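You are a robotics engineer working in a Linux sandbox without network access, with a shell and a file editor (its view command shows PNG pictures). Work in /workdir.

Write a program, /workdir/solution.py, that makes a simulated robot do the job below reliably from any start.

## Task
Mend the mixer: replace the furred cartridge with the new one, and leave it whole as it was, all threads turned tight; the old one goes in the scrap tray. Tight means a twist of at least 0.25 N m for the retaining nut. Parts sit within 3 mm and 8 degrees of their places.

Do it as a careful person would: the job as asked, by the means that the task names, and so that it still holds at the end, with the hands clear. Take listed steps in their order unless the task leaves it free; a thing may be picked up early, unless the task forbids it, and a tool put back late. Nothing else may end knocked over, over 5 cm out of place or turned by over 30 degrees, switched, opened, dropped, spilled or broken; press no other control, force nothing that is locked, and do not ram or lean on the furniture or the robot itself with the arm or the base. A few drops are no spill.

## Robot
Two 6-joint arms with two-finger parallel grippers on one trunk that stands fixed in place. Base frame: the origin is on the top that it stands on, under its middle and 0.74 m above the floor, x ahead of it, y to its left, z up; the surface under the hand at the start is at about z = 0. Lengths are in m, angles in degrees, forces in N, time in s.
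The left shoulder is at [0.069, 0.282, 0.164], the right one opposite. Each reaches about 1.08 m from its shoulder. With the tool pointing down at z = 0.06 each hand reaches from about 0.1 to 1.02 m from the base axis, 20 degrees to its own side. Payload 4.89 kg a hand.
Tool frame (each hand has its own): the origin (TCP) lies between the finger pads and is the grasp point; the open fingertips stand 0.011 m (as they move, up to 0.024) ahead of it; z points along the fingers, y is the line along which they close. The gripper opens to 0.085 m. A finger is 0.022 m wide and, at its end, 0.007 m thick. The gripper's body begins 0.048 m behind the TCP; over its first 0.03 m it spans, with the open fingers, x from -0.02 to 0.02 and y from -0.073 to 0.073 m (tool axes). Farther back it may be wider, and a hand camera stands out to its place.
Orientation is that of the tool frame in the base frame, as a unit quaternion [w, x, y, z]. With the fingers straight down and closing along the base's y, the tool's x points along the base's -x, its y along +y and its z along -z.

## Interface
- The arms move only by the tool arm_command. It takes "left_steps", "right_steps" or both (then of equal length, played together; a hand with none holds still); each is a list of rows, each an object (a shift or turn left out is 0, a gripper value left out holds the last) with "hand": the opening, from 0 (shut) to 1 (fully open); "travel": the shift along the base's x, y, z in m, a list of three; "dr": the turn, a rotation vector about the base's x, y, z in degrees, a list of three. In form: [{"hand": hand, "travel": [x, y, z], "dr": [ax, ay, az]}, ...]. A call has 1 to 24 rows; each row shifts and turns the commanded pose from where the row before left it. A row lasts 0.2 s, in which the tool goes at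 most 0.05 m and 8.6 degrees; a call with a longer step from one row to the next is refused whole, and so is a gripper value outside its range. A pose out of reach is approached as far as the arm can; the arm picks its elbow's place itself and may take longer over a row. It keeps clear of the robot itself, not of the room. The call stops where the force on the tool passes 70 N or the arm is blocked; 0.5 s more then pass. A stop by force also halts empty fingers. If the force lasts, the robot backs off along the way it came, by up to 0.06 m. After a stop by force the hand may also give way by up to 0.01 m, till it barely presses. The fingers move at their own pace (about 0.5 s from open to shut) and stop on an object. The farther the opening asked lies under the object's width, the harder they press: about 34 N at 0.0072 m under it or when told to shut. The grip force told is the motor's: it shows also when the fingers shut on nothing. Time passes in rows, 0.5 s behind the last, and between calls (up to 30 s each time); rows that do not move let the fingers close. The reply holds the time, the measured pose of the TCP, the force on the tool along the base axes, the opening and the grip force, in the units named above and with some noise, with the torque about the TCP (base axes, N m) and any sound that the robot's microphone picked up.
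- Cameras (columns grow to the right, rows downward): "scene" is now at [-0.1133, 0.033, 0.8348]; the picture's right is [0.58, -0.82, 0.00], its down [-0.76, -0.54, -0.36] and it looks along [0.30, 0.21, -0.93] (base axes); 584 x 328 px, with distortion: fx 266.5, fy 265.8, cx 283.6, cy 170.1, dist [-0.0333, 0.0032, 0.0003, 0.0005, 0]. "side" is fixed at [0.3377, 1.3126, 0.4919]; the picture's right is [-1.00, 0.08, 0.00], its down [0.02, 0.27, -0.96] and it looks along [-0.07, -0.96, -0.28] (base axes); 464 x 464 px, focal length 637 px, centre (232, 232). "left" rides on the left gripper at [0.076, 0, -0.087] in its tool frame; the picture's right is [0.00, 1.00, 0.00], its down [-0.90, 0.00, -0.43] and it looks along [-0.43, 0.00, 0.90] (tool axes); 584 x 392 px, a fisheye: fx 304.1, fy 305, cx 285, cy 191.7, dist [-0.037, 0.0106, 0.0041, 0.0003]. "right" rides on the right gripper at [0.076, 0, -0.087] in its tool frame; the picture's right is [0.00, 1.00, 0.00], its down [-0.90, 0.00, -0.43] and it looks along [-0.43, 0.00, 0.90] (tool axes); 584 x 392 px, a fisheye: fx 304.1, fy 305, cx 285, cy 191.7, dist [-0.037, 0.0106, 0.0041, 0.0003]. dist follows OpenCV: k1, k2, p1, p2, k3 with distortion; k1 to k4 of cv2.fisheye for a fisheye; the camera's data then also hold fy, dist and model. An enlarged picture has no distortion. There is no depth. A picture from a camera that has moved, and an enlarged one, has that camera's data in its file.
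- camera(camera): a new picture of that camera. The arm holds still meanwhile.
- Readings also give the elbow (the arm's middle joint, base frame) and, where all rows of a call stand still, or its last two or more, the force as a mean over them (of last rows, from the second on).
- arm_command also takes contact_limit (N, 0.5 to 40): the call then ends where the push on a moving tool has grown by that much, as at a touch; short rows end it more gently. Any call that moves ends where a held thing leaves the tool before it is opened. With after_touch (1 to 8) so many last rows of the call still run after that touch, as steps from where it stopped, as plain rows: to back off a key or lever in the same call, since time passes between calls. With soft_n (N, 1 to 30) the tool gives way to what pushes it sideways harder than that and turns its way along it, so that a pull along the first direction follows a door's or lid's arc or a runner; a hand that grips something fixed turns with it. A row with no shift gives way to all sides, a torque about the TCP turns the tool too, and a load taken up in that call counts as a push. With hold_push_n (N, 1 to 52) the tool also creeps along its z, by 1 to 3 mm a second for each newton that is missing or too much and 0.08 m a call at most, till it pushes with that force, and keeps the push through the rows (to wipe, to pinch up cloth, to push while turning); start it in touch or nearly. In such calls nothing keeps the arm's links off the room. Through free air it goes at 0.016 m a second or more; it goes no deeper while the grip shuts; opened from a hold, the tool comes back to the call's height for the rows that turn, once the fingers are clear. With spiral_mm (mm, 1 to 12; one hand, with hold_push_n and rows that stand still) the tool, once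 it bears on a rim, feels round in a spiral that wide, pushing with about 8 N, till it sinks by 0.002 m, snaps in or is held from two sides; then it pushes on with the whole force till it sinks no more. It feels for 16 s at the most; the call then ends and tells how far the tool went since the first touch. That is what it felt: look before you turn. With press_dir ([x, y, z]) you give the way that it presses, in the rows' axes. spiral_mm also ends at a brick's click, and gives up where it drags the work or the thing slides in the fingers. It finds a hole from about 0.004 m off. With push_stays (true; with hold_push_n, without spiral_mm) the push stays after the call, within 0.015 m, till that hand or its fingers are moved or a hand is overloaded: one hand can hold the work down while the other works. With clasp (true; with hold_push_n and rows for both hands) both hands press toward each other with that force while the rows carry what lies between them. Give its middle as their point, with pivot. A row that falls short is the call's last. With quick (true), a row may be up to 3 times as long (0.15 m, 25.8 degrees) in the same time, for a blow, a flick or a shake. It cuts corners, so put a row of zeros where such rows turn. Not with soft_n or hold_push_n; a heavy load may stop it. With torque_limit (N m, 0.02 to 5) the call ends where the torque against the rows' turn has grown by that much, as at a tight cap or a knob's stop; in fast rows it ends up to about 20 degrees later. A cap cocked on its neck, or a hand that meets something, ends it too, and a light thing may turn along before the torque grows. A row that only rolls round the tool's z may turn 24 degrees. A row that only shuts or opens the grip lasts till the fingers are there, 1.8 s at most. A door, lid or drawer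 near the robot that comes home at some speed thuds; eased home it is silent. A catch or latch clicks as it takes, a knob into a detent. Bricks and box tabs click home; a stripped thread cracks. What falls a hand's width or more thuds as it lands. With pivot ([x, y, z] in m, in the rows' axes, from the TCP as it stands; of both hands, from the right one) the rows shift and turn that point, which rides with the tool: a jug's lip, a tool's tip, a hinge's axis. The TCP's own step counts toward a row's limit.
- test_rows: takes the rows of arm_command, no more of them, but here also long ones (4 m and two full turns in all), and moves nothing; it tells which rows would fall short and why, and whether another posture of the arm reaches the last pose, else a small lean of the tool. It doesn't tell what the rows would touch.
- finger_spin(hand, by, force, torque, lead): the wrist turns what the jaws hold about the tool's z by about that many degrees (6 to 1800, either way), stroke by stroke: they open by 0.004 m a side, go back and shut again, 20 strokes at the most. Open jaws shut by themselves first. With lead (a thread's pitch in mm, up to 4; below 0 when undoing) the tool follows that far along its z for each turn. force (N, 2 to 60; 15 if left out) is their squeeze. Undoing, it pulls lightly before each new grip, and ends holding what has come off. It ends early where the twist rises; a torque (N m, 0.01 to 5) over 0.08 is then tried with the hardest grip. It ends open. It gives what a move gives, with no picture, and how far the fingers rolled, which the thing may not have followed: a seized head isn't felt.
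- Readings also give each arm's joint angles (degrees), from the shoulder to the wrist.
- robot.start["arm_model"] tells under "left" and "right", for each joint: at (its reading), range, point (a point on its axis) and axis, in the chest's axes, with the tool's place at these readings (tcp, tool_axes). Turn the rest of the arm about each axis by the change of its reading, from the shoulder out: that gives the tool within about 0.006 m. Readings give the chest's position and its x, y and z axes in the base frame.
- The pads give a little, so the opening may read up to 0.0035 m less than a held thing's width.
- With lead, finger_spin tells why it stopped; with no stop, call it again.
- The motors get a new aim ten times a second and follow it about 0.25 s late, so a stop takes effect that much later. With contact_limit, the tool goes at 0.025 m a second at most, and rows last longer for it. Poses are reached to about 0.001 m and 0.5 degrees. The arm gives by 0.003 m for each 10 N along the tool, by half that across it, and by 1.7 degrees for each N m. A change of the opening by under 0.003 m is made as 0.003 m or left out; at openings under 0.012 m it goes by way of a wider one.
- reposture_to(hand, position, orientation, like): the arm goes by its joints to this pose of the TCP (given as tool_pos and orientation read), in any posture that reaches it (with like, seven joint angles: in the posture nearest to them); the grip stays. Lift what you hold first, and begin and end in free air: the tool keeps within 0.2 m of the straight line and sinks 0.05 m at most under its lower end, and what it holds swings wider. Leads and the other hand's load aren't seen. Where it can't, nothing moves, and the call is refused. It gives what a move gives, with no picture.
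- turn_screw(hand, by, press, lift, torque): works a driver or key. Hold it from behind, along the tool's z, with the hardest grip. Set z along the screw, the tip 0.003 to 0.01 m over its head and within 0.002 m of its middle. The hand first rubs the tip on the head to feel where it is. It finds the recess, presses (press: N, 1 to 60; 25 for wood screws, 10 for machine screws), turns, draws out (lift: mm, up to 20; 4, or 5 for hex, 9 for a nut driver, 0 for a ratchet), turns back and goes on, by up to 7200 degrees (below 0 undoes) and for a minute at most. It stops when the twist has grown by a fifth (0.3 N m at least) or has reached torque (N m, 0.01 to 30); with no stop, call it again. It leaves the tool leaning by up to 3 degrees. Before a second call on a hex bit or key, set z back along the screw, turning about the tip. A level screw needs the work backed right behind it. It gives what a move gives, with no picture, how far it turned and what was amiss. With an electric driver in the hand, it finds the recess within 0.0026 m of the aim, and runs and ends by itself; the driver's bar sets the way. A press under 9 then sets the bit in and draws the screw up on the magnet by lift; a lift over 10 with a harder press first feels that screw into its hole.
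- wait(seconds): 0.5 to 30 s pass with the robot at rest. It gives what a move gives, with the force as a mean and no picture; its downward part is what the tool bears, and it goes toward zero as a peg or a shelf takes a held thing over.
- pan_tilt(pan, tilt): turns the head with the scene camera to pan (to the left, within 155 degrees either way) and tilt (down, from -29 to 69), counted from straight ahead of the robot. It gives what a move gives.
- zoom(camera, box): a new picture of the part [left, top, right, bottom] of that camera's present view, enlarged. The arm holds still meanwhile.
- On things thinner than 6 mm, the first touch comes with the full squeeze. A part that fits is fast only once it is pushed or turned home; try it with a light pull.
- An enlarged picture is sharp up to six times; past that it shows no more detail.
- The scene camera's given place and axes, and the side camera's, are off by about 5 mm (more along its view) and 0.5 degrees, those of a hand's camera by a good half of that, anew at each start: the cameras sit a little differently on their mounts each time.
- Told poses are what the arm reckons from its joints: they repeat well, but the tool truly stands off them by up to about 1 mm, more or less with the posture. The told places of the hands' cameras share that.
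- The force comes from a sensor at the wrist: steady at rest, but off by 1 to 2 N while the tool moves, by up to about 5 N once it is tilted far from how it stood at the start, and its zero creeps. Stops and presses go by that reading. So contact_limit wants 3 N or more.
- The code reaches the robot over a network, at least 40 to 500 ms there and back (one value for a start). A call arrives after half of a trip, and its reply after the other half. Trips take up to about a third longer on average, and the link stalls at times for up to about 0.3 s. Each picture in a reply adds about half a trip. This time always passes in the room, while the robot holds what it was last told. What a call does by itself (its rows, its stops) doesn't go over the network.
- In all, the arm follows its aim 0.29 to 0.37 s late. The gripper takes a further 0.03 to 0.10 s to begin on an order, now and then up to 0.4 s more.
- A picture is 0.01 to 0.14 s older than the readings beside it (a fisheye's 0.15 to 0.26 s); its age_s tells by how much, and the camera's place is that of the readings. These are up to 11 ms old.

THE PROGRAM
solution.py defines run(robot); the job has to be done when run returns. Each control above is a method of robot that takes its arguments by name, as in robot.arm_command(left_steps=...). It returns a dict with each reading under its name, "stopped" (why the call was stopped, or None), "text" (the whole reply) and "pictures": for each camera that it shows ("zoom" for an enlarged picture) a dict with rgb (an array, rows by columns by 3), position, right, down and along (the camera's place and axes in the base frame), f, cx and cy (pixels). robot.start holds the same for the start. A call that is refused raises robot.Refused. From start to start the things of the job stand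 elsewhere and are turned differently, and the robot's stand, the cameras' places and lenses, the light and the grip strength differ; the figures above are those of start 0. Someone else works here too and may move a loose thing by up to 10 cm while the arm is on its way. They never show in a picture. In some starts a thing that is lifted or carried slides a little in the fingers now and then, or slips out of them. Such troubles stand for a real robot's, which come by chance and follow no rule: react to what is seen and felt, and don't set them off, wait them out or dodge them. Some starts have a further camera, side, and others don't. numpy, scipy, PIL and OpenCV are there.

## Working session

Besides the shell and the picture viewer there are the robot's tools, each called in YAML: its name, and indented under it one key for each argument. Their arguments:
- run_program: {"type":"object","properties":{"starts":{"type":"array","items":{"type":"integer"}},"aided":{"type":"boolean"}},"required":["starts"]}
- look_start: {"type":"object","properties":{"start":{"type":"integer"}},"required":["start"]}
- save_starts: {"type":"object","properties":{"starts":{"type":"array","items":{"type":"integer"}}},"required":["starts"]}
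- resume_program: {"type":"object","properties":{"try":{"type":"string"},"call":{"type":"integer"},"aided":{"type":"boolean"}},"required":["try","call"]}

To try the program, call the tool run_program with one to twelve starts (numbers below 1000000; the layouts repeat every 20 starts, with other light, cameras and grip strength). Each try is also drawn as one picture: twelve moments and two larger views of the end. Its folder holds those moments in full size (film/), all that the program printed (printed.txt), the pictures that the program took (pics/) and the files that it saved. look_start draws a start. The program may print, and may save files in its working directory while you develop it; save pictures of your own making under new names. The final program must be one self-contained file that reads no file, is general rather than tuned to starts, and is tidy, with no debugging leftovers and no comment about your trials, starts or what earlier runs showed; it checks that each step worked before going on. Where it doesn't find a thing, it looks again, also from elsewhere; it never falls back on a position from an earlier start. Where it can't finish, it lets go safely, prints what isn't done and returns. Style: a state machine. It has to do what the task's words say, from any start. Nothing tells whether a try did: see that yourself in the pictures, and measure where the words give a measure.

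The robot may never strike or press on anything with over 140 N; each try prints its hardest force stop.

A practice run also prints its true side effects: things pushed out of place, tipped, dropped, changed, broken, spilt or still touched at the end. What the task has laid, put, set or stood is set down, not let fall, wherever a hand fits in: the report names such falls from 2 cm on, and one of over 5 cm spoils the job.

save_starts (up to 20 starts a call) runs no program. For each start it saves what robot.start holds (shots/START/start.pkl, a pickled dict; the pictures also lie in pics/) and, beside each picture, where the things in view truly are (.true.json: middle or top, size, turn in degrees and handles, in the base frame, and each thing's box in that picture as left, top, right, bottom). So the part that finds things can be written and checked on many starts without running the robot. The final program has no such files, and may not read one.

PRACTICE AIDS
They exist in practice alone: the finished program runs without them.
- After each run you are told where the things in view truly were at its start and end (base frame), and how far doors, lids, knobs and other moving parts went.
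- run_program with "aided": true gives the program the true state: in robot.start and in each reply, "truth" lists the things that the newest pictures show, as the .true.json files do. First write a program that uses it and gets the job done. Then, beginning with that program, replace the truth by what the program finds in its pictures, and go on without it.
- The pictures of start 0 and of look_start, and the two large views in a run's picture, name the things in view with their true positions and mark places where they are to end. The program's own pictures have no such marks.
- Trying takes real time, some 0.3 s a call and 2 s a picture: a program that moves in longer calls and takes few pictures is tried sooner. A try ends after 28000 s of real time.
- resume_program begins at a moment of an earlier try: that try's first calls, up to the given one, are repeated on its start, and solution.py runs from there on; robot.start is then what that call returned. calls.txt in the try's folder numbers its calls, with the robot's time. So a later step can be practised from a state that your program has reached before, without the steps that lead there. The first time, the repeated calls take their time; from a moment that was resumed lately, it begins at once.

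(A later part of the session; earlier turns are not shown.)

```bash
cd /workdir && cat src/e_job.py
```

```text
# ----------------------------------------------------------------------------- the parts

class Part:
    """A part of the mixer, given in mm.  Its seat counts from the table, the other heights from its underside."""

    def __init__(self, name, shape, width, radius, height, grip, squeeze, seat, nose=0.0):
        self.name, self.shape = name, shape
        self.width, self.radius, self.height, self.grip, self.squeeze, self.seat, self.nose = (
            MM * np.array([width, radius, height, grip, squeeze, seat, nose]))
        self.grasp = downward((0, 0, self.grip), 0)
        self.box = corners((-self.radius, self.radius), (-self.radius, self.radius), (0, self.height))
        self.outline = np.vstack([self.box, corners(np.linspace(0, self.nose, 4), (0,), (self.height / 2, self.height))])

    def prism(self, pose):
        return Prism(pose, 0, max(0, self.nose - self.radius), 0, self.radius, pose[2, 3] + self.height)


LEVER = Part("lever", SHAPES["lever"], width=48, radius=24, height=33, grip=25.6, squeeze=10, seat=151, nose=93)
DOME = Part("dome", SHAPES["dome"], width=52, radius=26, height=33, grip=28, squeeze=10, seat=115)
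NUT = Part("nut", SHAPES["nut"], width=47, radius=24, height=22, grip=24, squeeze=10, seat=119)
RING = Part("ring", SHAPES["ring"], width=33, radius=17, height=8, grip=24.5, squeeze=5, seat=129)
OLD = Part("old cartridge", SHAPES["old"], width=24, radius=18, height=68, grip=57, squeeze=5, seat=99, nose=20)
NEW = Part("new cartridge", SHAPES["new"], width=24, radius=18, height=68, grip=57, squeeze=5, seat=99, nose=20)

STEM_TOP = 0.168
OVER_MIXER = 0.235
TRAY_FLOOR, PLATE_TOP = 0.004, 0.0138
PITCH, NUT_TURN = 0.0015, 1090
PLATE_BOX = corners((-0.08, 0.12), (-0.085, 0.085), (PLATE_TOP,))


class Prism(namedtuple("Prism", "pose x0 x1 half rounding top")):
    """Something that stands in the way: a rectangle with a rounded border, from the table up to top."""

    def distance(self, points):
        x, y, _ = apply(inv(self.pose), points).T
        return np.hypot(x - np.clip(x, self.x0, self.x1), np.maximum(np.abs(y) - self.half, 0)) - self.rounding


def hand_points(opening):
    """Points on the lower side of the hand, in the tool's frame."""
    half, across = opening / 2, np.linspace(-1, 1, 3)
    return np.vstack([corners(0.011 * across, (-half - 0.008, -half, half, half + 0.008), (0.023, 0)),
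                      corners(0.018 * across, (-half - 0.035, -half - 0.02, half + 0.02, half + 0.035), (-0.012,)),
                      corners(0.035 * across, np.linspace(-0.075, 0.075, 7), (-0.045,)),
                      corners((0.055, 0.08, 0.105), 0.03 * across, (-0.062,))])


def grown(points, margin):
    return points + margin * np.sign(points - points.mean(0)) * (1, 1, 0)


def level(pose, height):
    return frame([*pose[:2, 3], height], yaw_of(pose))


# ----------------------------------------------------------------------------- the job

class Job:
    def __init__(self, robot):
        self.robot, self.left, self.arm = robot, Arm(robot, "left"), Arm(robot, "right")
        self.steps = ([(part, "off") for part in (LEVER, DOME, NUT, RING, OLD)]
                      + [(part, "on") for part in (NEW, RING, NUT, DOME, LEVER)])
        self.places, self.troubles, self.calibrated = {}, 0, False
        self.mixer = self.scrap = self.spares = self.table = self.held = self.lost_at = None

    @property
    def part(self):
        return self.steps[0][0]

    @property
    def dismantling(self):
        return self.steps[0][1] == "off"

    def seat(self, part):
        return self.mixer @ frame((0, 0, part.seat))

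    # ---- ways

    def obstacles(self, but=None):
        things = [Prism(self.mixer, -0.07, 0.11, 0.075, 0, PLATE_TOP), Prism(self.mixer, -0.029, 0.029, 0.029, 0.006, 0.033),
                  Prism(self.mixer, 0, 0.105, 0, 0.018, 0.113), Prism(self.mixer, 0, 0, 0, 0.027, 0.15),
                  Prism(self.mixer, 0, 0, 0, 0.007, STEM_TOP)]
        if LEVER not in self.places and self.arm.load is not LEVER:
            things.append(LEVER.prism(self.seat(LEVER)))
        for tray, top in ((self.scrap, 0.03), (self.spares, 0.012)):
            things += [Prism(tray @ frame(yaw=yaw), 0.058, 0.065, 0.065, 0, top) for yaw in (0, 90, 180, 270)]
        return things + [part.prism(pose) for part, pose in self.places.items() if part is not but]

    def shortfall(self, points, things, margin, floor):
        """How much higher these points have to be to clear the things."""
        tops = np.max([np.where(thing.distance(points) < margin, thing.top, floor) for thing in things], 0)
        return np.max(np.maximum(tops, floor) - points[:, 2])

    def travel(self, goal, opening=None, rest=1):
        """Goes to the goal in an arch over what stands in the way."""
        arm, things, arch = self.arm, self.obstacles(), []
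        points = np.vstack([hand_points(arm.opening), hand_points(opening or arm.opening)]
                           + ([apply(self.held, arm.load.outline)] if arm.load else []))
        poses = arm.way(arm.pose, goal, pace=0.01)
        for k, pose in enumerate(poses):
            lift = max(0.0, self.shortfall(apply(pose, points), things, 0.022, 0.02) + 0.008)
            while len(arch) > 1 and ((arch[-1][1] - arch[-2][1]) * (k - arch[-1][0])
                                     <= (lift - arch[-1][1]) * (arch[-1][0] - arch[-2][0])):
                arch.pop()
            arch.append((k, lift))
        arm.move(*[raised(poses[k], lift) for k, lift in arch if lift > 0], goal, opening=opening, rest=rest)

    def choose(self, options, part):
        """Of these tool poses, each with its cost, the best that is in reach and leaves the open hand room."""
        things, points = self.obstacles(but=part), hand_points(part.width + 0.016)
        costs = [cost + (abs(self.arm.roll(goal)) > 160)
                 + sum(self.shortfall(apply(goal, points), things, margin, -0.01) > 0 for margin in (0.001, 0.004, 0.008))
                 for cost, goal in options]
        for k in np.argsort(costs)[:25]:
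            if self.arm.reaches(raised(options[k][1], 0.06), options[k][1]):
                return options[k][1]
        raise Trouble(f"the arm does not reach far enough for the {part.name}")

    def choose_grasp(self, part, pose):
        turns = (0, 15, -15, 30, -30, 180, 150, -150) if part is LEVER else range(-180, 180, 15)
        return self.choose([(abs(turn) / 400, pose @ frame(yaw=turn) @ part.grasp) for turn in turns], part)

    def choose_spot(self, part):
        """A bare place on the table beyond the mixer, with room for the hand."""
        xy, room = self.table.xy, self.table.clearance()
        points = np.dstack([xy, np.zeros(room.shape)]).reshape(-1, 3)
        for thing in self.obstacles():
            room = np.minimum(room, thing.distance(points).reshape(room.shape) + (0.01 if thing.top < 0.05 else -0.02))
        if part is LEVER:
            room = np.minimum(room, np.roll(room, 18, 0) + 0.025)
        cost = norm(xy - self.mixer[:2, 3], axis=-1) - 6 * np.minimum(room, 0.07) + 2 * np.maximum(-0.1 - xy[..., 1], 0)
        free = (room > 0.05) & (xy[..., 0] > self.mixer[0, 3] + 0.1) & (norm(xy - self.arm.base, axis=-1) < 0.8)
        if not free.any():
            raise Trouble(f"there is no room for the {part.name}")
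        return frame([*xy[free][np.argmin(cost[free])], 0], 180)

    # ---- looks

    def look(self, points):
        load = self.arm.load
        blinds = placed([tube(load.radius + 0.002, -0.002, load.height)], self.arm.pose @ self.held) if load else []
        return self.arm.look(points, blinds)

    def see_mixer(self, turn=0.0):
        """Goes over the mixer and takes its pose anew."""
        for reach in (0.018, 0.006):
            self.travel(self.mixer @ downward((0, 0, OVER_MIXER), turn), rest=2)
            view = self.look(apply(self.mixer, np.vstack([PLATE_BOX, (0, 0, STEM_TOP)])))
            pose, quality, _ = max((fit([view], PLATE, self.mixer, (8, 8, 0.3, 0.01, 0.01, 4), r) for r in (0.005, reach)), key=lambda f: f[1])
            TAG(view, 'mixer', pose=pose); d = inv(self.mixer) @ pose; LOG('  mixer', round(quality, 2), (d[:3, 3] * 1000).round(2), round(yaw_of(d), 2))
            if quality < 0.6:
                raise Moved("the mixer is not where it was")
            shift = norm((pose - self.mixer)[:2, 3])
            self.mixer = raised(pose, self.mixer[2, 3] - pose[2, 3])
            if shift < 0.004:
                return

    def see_held(self):
        """Takes the pose of the part in the fingers anew."""
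        part = self.arm.load
        view = self.arm.look(apply(self.arm.pose @ self.held, grown(part.box, 0.012)))
        guess = view.tool @ self.held
        pose, quality, _ = fit([view], part.shape, guess, (2, 2, 2, 2, 2, 3 if part.nose else 0.01), 0.002)
        if quality < 0.7:
            starts = [view.tool @ nudge((x, 0, z, 0, pitch, 0)) @ self.held
                      for x in (-3, 3) for z in (0, 5, 10) for pitch in (-12, -4, 4, 12)]
            pose, quality, _ = max((fit([view], part.shape, start, (3, 3, 3, 4, 4, 5 if part.nose else 0.01), 0.004)
                                    for start in starts), key=lambda f: f[1])
        d = inv(guess) @ pose
        TAG(view, 'held ' + part.name, pose=pose, guess=guess); LOG('  held', round(quality, 2), (d[:3, 3] * 1000).round(2), rotation_between(np.eye(4), d).round(1))
        if quality < 0.5:
            raise Trouble(f"the {part.name} is not seen in the fingers")
        self.held = inv(view.tool) @ pose

    def see_loose(self, part, around, half, heights):
        """The pose of the part, if it stands near that pose on one of these heights."""
        view = self.arm.look(apply(around, grown(part.outline, half + 0.01)))
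        turns = range(0, 360, 10) if part is LEVER else (0, 30, 60) if part.nose else (0,)
        found = search(view, part.shape, [level(around, z) @ frame(yaw=turn) for turn in turns for z in heights], half)
        spread = (2, 2, 0.01, 0.01, 0.01, 6 if part.nose else 0.01)
        pose, quality, _ = max((fit([view], part.shape, f[1], spread, 0.002) for f in found[:4]), key=lambda f: f[1])
        if part is NEW and quality > 0.5:
            lugged = find_lug(view, pose)
            pose, quality, _ = (pose, 0, 0) if lugged is None else fit([view], part.shape, lugged, spread, 0.0015)
        TAG(view, 'loose ' + part.name, pose=pose, around=around); LOG('  loose', round(found[0][0], 2), round(quality, 2), (pose[:3, 3] * 1000).round(1), round(yaw_of(pose), 1))
        return pose if quality > (0.6 if half < 0.1 else 0.4) else None

    def see_seated(self, part):
        stack = [] if part in (OLD, NEW, LEVER) else placed(NEW.shape.solids, self.seat(NEW))
        view = self.arm.look(apply(self.seat(part), grown(part.box, 0.012)), stack)
        pose, quality, _ = fit([view], part.shape, self.seat(part), (0.3, 0.3, 3, 0.5, 0.5, 3 if part.nose else 0.01), 0.003)
        d = inv(self.seat(part)) @ pose
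        TAG(view, 'seated ' + part.name, pose=pose, seat=self.seat(part)); LOG('  seated', round(quality, 2), (d[:3, 3] * 1000).round(2), rotation_between(np.eye(4), d).round(1))

    def see_scrap(self):
        self.travel(level(self.scrap, 0) @ frame(yaw=180 - yaw_of(self.scrap)) @ downward((-0.03, 0, 0.2), 0))
        view = self.look(apply(self.scrap, corners((-0.15, 0.15), (-0.15, 0.15), (0,)))); TAG(view, 'scrap')
        table = Map(view, 0.03)
        tray, score = table.rectangle(table.red, 0.13, 0.12)
        LOG('  scrap', round(score, 2), tray[:2, 3], self.scrap[:2, 3])
        if score < 0.7:
            raise Moved("the scrap tray is not where it was")
        self.scrap = tray

    # ---- grips

    def take(self, part, pose, goal):
        arm = self.arm
        arm.move(goal @ frame((0, 0, part.grip - part.height - 0.035)), opening=part.width + 0.016, rest=0)
        if arm.feel(goal, 8, 0.005):
            raise Trouble(f"the fingers met something on their way to the {part.name}")
        self.held = inv(arm.pose) @ pose
        self.close(part)

    def close(self, part):
        self.arm.grip(part.width - part.squeeze)
        if abs(self.arm.opening - part.width) > 2.5 * MM:
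            raise Trouble(f"the fingers have missed the {part.name}")
        self.arm.load = part

    def release(self):
        self.arm.load = None
        self.arm.grip(self.arm.opening + 0.016)

    def pull(self):
        """Draws a push fit off, harder each time, and rocks it a little."""
        arm = self.arm
        there, back = (row(turn=arm.pose[:3, 0] * rock) for rock in (0.8, -0.8))
        for lift in (0.003, 0.0015, 0.001, 0.001, 0.001, 0.001, 0.001):
            arm.shift(lift)
            LOG('  pull', arm.force[2], arm.height, arm.sounds)
            if arm.force[2] < -20:
                arm.play([there, {}, back, back, {}, there, {}, {}])
                LOG('  rock', arm.force[2], arm.height, arm.sounds)
            if arm.force[2] > -4:
                return
        arm.shift(arm.force[2] / arm.STIFFNESS)
        raise Trouble(f"the {arm.load.name} does not come off")

    def regrip_nut(self, roll, rise):
        """Takes the nut anew, square on its axis, with the last joint at roll."""
        arm = self.arm
        self.release()
        arm.spin(roll - arm.roll(arm.pose))
        pose = self.seat(NUT) @ frame((0, 0, rise), yaw_of(arm.pose) - yaw_of(self.mixer))
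        arm.move(pose @ NUT.grasp)
        self.held = inv(NUT.grasp)
        self.close(NUT)

    def unscrew(self):
        arm = self.arm
        arm.spin(24, PITCH, 8)
        for stroke in range(1, 8):
            arm.spin(138 - arm.roll(arm.pose), PITCH)
            if stroke > 3 or self.troubles:
                arm.shift(0.0025)
                if arm.force[2] > -4:
                    return
                arm.shift(-0.0025)
            self.regrip_nut(-150, PITCH * min(288 * stroke, NUT_TURN) / 360)
        raise Trouble("the nut does not come off")

    def screw(self):
        arm, turn = self.arm, 0
        for _ in range(7):
            self.regrip_nut(138, PITCH * max(NUT_TURN - turn, 0) / 360)
            start, brisk = arm.roll(arm.pose), np.clip(NUT_TURN - 60 - turn, 0, 288)
            stiff = brisk > 0 and arm.spin(-brisk, PITCH, torque_limit=0.25)
            if not stiff and brisk < 280:
                stiff = arm.spin(brisk - 288, PITCH, 6, torque_limit=0.2)
            turn += start - arm.roll(arm.pose)
            LOG('  screwed', round(turn), stiff, arm.twist, arm.force)
            for _ in range(12 * stiff):
                arm.play([row(turn=(0, 0, -2)), {}, {}])
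                if abs(arm.twist) > 0.4:
                    return
        raise Trouble("the nut does not get tight")

    def press_home(self):
        arm = self.arm
        arm.sounds.clear()
        for _ in range(10):
            arm.shift(-0.002)
            if arm.sounds or arm.force[2] > 48:
                break
        LOG('  pressed', arm.sounds, arm.force, round((arm.pose @ self.held)[2, 3] * 1000, 1))
        arm.shift(max(0, arm.force[2] - 3) / arm.STIFFNESS)

    # ---- states: each returns the next

    def park(self):
        left = self.left
        x, y = left.pose[:2, 3] - left.base
        places = [np.r_[left.base + 0.5 * frame(yaw=yaw)[:2, 0], 0.45] for yaw in np.linspace(np.degrees(np.arctan2(y, x)), 140, 6)[1:]]
        left.move(*[downward(place, left.middle_yaw(place)) for place in places], rest=0)
        return self.survey

    def survey(self):
        arm = self.arm
        arm.move(raised(arm.pose, max(0.0, OVER_MIXER - arm.height)), downward((0.45, 0, 0.42), 180), rest=0)
        self.robot.pan_tilt(pan=0, tilt=62)
        lens = self.robot.camera(camera="scene")["pictures"]["scene"]
        picture = zoom(self.robot, "scene", lens, View(lens, camera_pose(lens)).pixels(corners((0.05, 0.75), (-0.44, 0.58), (0,))))
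        view = View(picture, camera_pose(picture)); TAG(view, 'survey')
        table = self.table = Map(view, 0.012)
        plate, score = table.rectangle(0.5 * table.blue + 0.5 * (table.seen & ~table.wood), 0.18, 0.15)
        fits = [fit([view], PLATE, plate @ frame(yaw=yaw) @ frame((-0.02, 0, 0)), (10, 10, 1, 0.1, 0.1, 5), 0.008) for yaw in (0, 180)]
        self.mixer = level(max(fits, key=lambda f: f[1])[0], 0)
        self.scrap, red = table.rectangle(table.red, 0.13, 0.12)
        self.spares, green = table.rectangle(table.green, 0.13, 0.12)
        LOG('survey', np.array([score, fits[0][1], fits[1][1], red, green]).round(2), self.mixer[:2, 3], round(yaw_of(self.mixer)))
        if self.calibrated:
            return self.resume
        self.places[NEW] = frame([*self.spares[:2, 3], TRAY_FLOOR], 180)
        return self.calibrate

    def calibrate(self):
        arm, views = self.arm, []
        top = self.mixer @ downward((0, 0, 0.25), 0)
        arm.move(raised(top, 0.05), top, rest=2)
        roll = arm.roll(top)
        for turn in (0, 72, -144) if abs(roll) < 95 else -np.sign(roll) * np.array([0, 72, 72]):
            if turn:
                arm.spin(turn)
                arm.play([{}])
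            views.append(arm.look(apply(self.mixer, np.vstack([PLATE_BOX, corners((-0.03, 0.03), (-0.03, 0.03), (0.18,))])))); TAG(views[-1], 'cal')
        mixer, quality, change = fit(views, WHOLE_MIXER, self.mixer, (15, 15, 0.1, 0.15, 0.15, 3), 0.018, (3, 3, 5, 0.4, 0.4, 0.4))
        LOG('cal', round(quality, 2), (change[:3, 3] * 1000).round(1), rotation_between(np.eye(4), change).round(2), mixer[:3, 3], round(yaw_of(mixer), 1))
        if quality < 0.7:
            raise Moved("the mixer is not where it was")
        self.mixer, arm.mount, self.calibrated = mixer, arm.mount @ change, True
        arm.spin(roll - arm.roll(arm.pose))
        return self.resume

    def resume(self):
        """Goes on with the present step from where its part is."""
        if not self.steps:
            return None
        LOG('==', self.part.name, self.steps[0][1], self.arm.reading['time'], 'call', self.robot.n); SAVE(self)
        if self.arm.load:
            return self.lay_down if self.dismantling else self.put_on
        if self.lost_at is not None:
            return self.search
        if self.part in self.places:
            return self.pick_up
        return self.unfasten if self.dismantling else self.fasten

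    def step_done(self):
        self.steps.pop(0)
        self.troubles = 0
        return self.resume

    def unfasten(self):
        arm, part = self.arm, self.part
        self.see_mixer()
        self.see_seated(part)
        pose = self.seat(part)
        if part is NUT:
            arm.spin(-150 - arm.roll(arm.pose))
            pose = pose @ frame(yaw=yaw_of(arm.pose) - yaw_of(pose))
        arm.sounds.clear()
        self.take(part, pose, pose @ part.grasp)
        try:
            if part in (LEVER, DOME):
                self.pull()
            if part is NUT:
                self.unscrew()
            if arm.feel(raised(arm.pose, 0.012), 8, 0.002):
                raise Trouble(f"the {part.name} is stuck")
        except Slipped:
            raise
        except Trouble:
            self.release()
            raise
        arm.move(raised(arm.pose, max(STEM_TOP + 0.008 - (arm.pose @ self.held)[2, 3], 0)), rest=0)
        if part is NUT:
            arm.spin(30 - arm.roll(arm.pose))
        return self.lay_down

    def lay_down(self):
        arm, part = self.arm, self.part
        if part is OLD:
            self.see_scrap()
        spot = frame([*self.scrap[:2, 3], TRAY_FLOOR], 180) if part is OLD else self.choose_spot(part)
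        if part not in (LEVER, NEW):
            spot = spot @ frame(yaw=yaw_of(arm.pose @ self.held) - yaw_of(arm.pose))
        shifts = corners((-0.025, 0, 0.025), (-0.025, 0, 0.025), (0,)) if part is OLD else np.zeros((1, 3))
        turns = (0,) if part is LEVER else (0, 45, -45, 90, -90)
        spot = self.choose([(10 * norm(shift) + abs(turn) / 400, frame(shift) @ spot @ frame(yaw=turn) @ inv(self.held))
                            for shift in shifts for turn in turns], part) @ self.held
        self.travel(raised(spot, 0.035) @ inv(self.held))
        self.see_held()
        arm.move(raised(spot, 0.008) @ inv(self.held), rest=0)
        if not arm.feel(raised(spot, -0.006) @ inv(self.held), 4, 0.001):
            raise Trouble(f"the {part.name} does not reach the table")
        pose = arm.pose @ self.held
        LOG('  laid', (spot[:3, 3]).round(3), ((pose - spot)[:3, 3] * 1000).round(1))
        self.release()
        self.places[part] = level(pose, spot[2, 3])
        arm.move(raised(arm.pose, 0.045), rest=0)
        return self.step_done if self.dismantling else self.resume

    def pick_up(self):
        arm, part = self.arm, self.part
        pose = self.places[part]
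        for rise, half in [(0.057, 0.06)] * (part is NEW) + [(0.06, 0.02)]:
            self.travel(raised(self.choose_grasp(part, pose), part.height - part.grip + rise), opening=arm.STROKE, rest=2)
            pose = self.see_loose(part, pose, half, [pose[2, 3]])
            if pose is None:
                self.lost_at = self.places.pop(part)
                raise Trouble(f"the {part.name} is not where it was")
            self.places[part] = pose
        self.take(part, pose, self.choose_grasp(part, pose))
        del self.places[part]
        arm.move(raised(arm.pose, 0.03), rest=0)
        return self.lay_down if self.dismantling else self.put_on

    def put_on(self):
        arm, part = self.arm, self.part
        turn = yaw_of(arm.pose) - yaw_of(arm.pose @ self.held)
        if not part.nose:
            self.held, turn = self.held @ frame(yaw=turn), 0
        self.see_mixer(turn)
        self.see_held()
        goal = self.seat(part) @ inv(self.held)
        arm.move(raised(goal, (0.131 if part is NEW else STEM_TOP + 0.004) - part.seat))
        for attempt in range(4):
            touched = arm.feel(raised(goal, -0.004), 6 + 2 * attempt, 0.0025)
            LOG('  seat', touched, ((arm.pose - goal)[:3, 3] * 1000).round(1), arm.force)
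            if arm.height - goal[2, 3] < (0.0065 if part is NUT else 0.003):
                return self.fasten
            arm.shift(0.002)
        raise Trouble(f"the {part.name} does not go on")

    def fasten(self):
        arm, part = self.arm, self.part
        if part in (DOME, LEVER):
            self.press_home()
        if part is NUT:
            self.screw()
        self.release()
        arm.move(raised(arm.pose, OVER_MIXER - arm.height), rest=0)
        if part is NUT:
            arm.spin(arm.roll(self.mixer @ part.grasp) - arm.roll(arm.pose))
        self.see_mixer()
        self.see_seated(part)
        return self.step_done

    def search(self):
        arm, part = self.arm, self.part
        self.travel(downward([*self.lost_at[:2, 3], 0.2], 180), opening=arm.STROKE, rest=2)
        pose = self.see_loose(part, frame([*self.lost_at[:2, 3], 0], 180), 0.12, (0, TRAY_FLOOR, PLATE_TOP))
        if pose is None:
            raise RuntimeError('lost')
        self.places[part], self.lost_at = pose, None
        return self.pick_up

    def run(self):
        state = self.park
        while state:
            try:
                state = state()
            except Trouble as trouble:
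                LOG('!!', repr(trouble)); print(trouble)
                self.troubles += 1
                if self.troubles > 2:
                    raise
                if isinstance(trouble, Slipped):
                    self.lost_at, self.arm.load = self.arm.pose, None
                state = self.survey if isinstance(trouble, Moved) else self.resume
        LOG('done', self.arm.reading['time'])


def run(robot):
    Job(robot).run()
```

```bash
cd /workdir; cat dev/load.py; cat dev/rest.py; ls dev runs | tr '\n' ' '
```

```text
import pickle,os,sys,glob,time
from PIL import Image
for f in ('a_geom','b_shapes','c_vision','d_arm'): exec(open(f'/workdir/src/{f}.py').read())
np.set_printoptions(precision=3,suppress=True,linewidth=170)
def views(run):
    run=glob.glob(f'/workdir/runs/{run}*')[0]
    L=pickle.load(open(run+'/views.pkl','rb'));out=[]
    files=sorted(f for f in glob.glob(run+'/pics/*_zoom.png'))
    import json
    J=[json.load(open(f[:-3]+'json')) for f in files]
    k=0
    for m in L:
        for j in range(k,len(files)):
            d=J[j]
            if abs(d.get('f',d.get('focal_px',0))-m['f'])<.06: break
        else: continue
        k=j
        v=View(dict(rgb=np.array(Image.open(files[j]).convert('RGB')),f=m['f'],cx=m['cx'],cy=m['cy']),m['cam'].copy());v.meta=m;v.file=files[j];v.tag=m.get('tag') or ''
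        r=m['reading'];side=m.get('side','right')
        if r and v.tag!='survey' and 'scene' not in v.tag:
            w,x,y,z=r[side+'_orientation'];v.tool=m.get('tool',frame(r[side+'_tool_pos'],rotation=Rotation.from_quat([x,y,z,w]).as_matrix()))
            half=r[side+'_gripper_width']/2
            fingers = [block(-0.0125, 0.0125, y, y + 0.012, -0.03, 0.026) for y in (half + 0.0003, -half - 0.0123)]
            links = [block(-0.022, 0.022, y, y + 0.04, -0.08, -0.005) for y in (half + 0.0003, -half - 0.0403)]
            v.blinds=placed(fingers+links,v.tool)
        v.truth={t['name']:t for t in m['truth'] or []}
        out.append(v)
    return out
def tagged(V,t): return [v for v in V if v.tag==t][0]
def draw(v,shape,pose,reach=.0006,z=2):
    im=cv2.resize(np.array(Image.open(v.file).convert('RGB')),None,fx=z,fy=z,interpolation=cv2.INTER_CUBIC)
    E=shape.visible(v,pose)
    if len(E):
        px,_,_=drawn(v,pose,E);q,n,w=match(v,pose,E,reach)
        for a,b,c in zip(px,q,w):
            ok=c>0 and norm(a-b)<max(.7,.00035*v.scale(pose[:3,3]))
            cv2.circle(im,tuple(int(t) for t in (a+.5)*z),2,(0,255,0) if ok else (255,0,255),-1)
    return im
def sheet(ims,out,cols=3,size=520):
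    ims=[cv2.resize(i,(size,int(size*i.shape[0]/i.shape[1])),interpolation=cv2.INTER_AREA) for i in ims]
    W=np.zeros((size*((len(ims)+cols-1)//cols),size*cols,3),np.uint8)
    for k,i in enumerate(ims): W[k//cols*size:k//cols*size+i.shape[0],k%cols*size:k%cols*size+size]=i[:size]
    Image.fromarray(W).save('/workdir/v/'+out)
from load import *
H=dict(lever=.025,dome=.033,nut=.022,ring=.008,old=.068,new=.068)
KEY={'lever':'tap lever','dome':'dome cover','nut':'retaining nut','ring':'thrust ring','old':'furred cartridge','new':'new cartridge'}
def hull(name):
    a=np.radians(np.arange(0,360,15));c=lambda r,z:np.c_[r*np.cos(a),r*np.sin(a),0*a+z]
    return MM*np.vstack(dict(lever=[c(24,0),c(24,18),c(14,25),corners((92,),(-11,11),(25,32))],dome=[c(26,0),c(26,24),c(16,33)],nut=[c(23.4,0),c(23.4,22)],ring=[c(17,0),c(17,8)],old=[c(17.5,0),c(17.5,30),c(5,68)],new=[c(17.5,0),c(17.5,30),c(5,68)])[name])
def attitudes(name):
    if name=='lever': return [frame(yaw=y)@turned((r,0,0))@turned((0,4*(abs(r)>100),0)) for r in (0,30,-30,90,-90,150,-150,180) for y in range(0,360,6)]
    leans=dict(dome=(0,25,45,155,180),nut=(0,25,45,155,180),ring=(0,25,45),old=(0,25,65,90),new=(0,25,65,90))[name]
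    return [frame(yaw=y)@turned((0,l,0)) for l in leans for y in range(0,360,360 if l%180==0 else 30 if abs(l-90)>50 else 15)]
def resting(name,xy,floor):
    out=[];P=hull(name);mid=(P.max(0)+P.min(0))/2
    for a in attitudes(name):
        m=apply(a,mid);out.append(frame((xy[0]-m[0],xy[1]-m[1],floor-apply(a,P)[:,2].min()))@a)
    return out
def locate(v,name,xy,floors,half,top=8):
    sh=SHAPES[name];t0=time.time()
    found=search(v,sh,[p for f in floors for p in resting(name,xy,f)],half,2*MM,tile=.06);t1=time.time()
    F=[fit([v],sh,f[1],(4,4,4,8,8,8 if name=='lever' else .01),.003)[:2]+(f[0],k) for k,f in enumerate(found[:top])]
    F.sort(key=lambda f:-f[1]);return F,t1-t0,time.time()-t1
if __name__=='__main__':
    ims=[];rng=np.random.default_rng(0);R=[]
    for s in sys.argv[2:]:
        for v in views(s):
            if v.tag.startswith('drop') and v.tag.endswith(sys.argv[1]):
                name=v.tag.split()[1];t=v.truth.get(KEY[name])
                if not t: continue
                c=np.array(t['centre']);xy=c[:2]+rng.uniform(-.02,.02,2)
                F,a,b=locate(v,name,xy,(0.,.0138) if c[2]<.1 else (.12,.135),.04)
                p=F[0][0];P=apply(p,hull(name));m=apply(p,(hull(name).max(0)+hull(name).min(0))/2)
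                print(s,name,'q',round(F[0][1],2),'score',round(F[0][2],2),'rank',F[0][3],'lean',round(lean_of(p)),t['tilt'],'err',((m-c)*1000).round(),'low',round(P[:,2].min()*1000),[(round(f[1],2),round(lean_of(f[0]))) for f in F[1:4]],round(a,1),round(b,1))
                ims.append(draw(v,SHAPES[name],p));R.append((s,v.tag,name,p))
    sheet(ims,'a.png',5,380);pickle.dump(R,open('/tmp/rest.pkl','wb'))
dev: geo0.py geo1.py geo2.py geo3.py geo4.py geo5.py load.py rest.py surv.py t2.py t3.py vis.py  runs: 002_start6 003_start6 004_start6 005_start6 006_start6 007_start6 008_start6 009_start6 010_start6 011_start6 012_start6 013_start6 014_start6 015_start6 016_start6 017_start1 017_start12 017_start7 018_start3 018_start7 019_start0 019_start16 019_start19 020_start0 020_start16 020_start19 021_start0 022_start0 022_start7 023_start7 024_start0 024_start1 024_start2 024_start7 025_start1 026_start1 026_start3 026_start4 026_start5 026_start6 026_start7 027_start10 027_start11 027_start2 027_start3 027_start4 027_start7 027_start8 027_start9 
```

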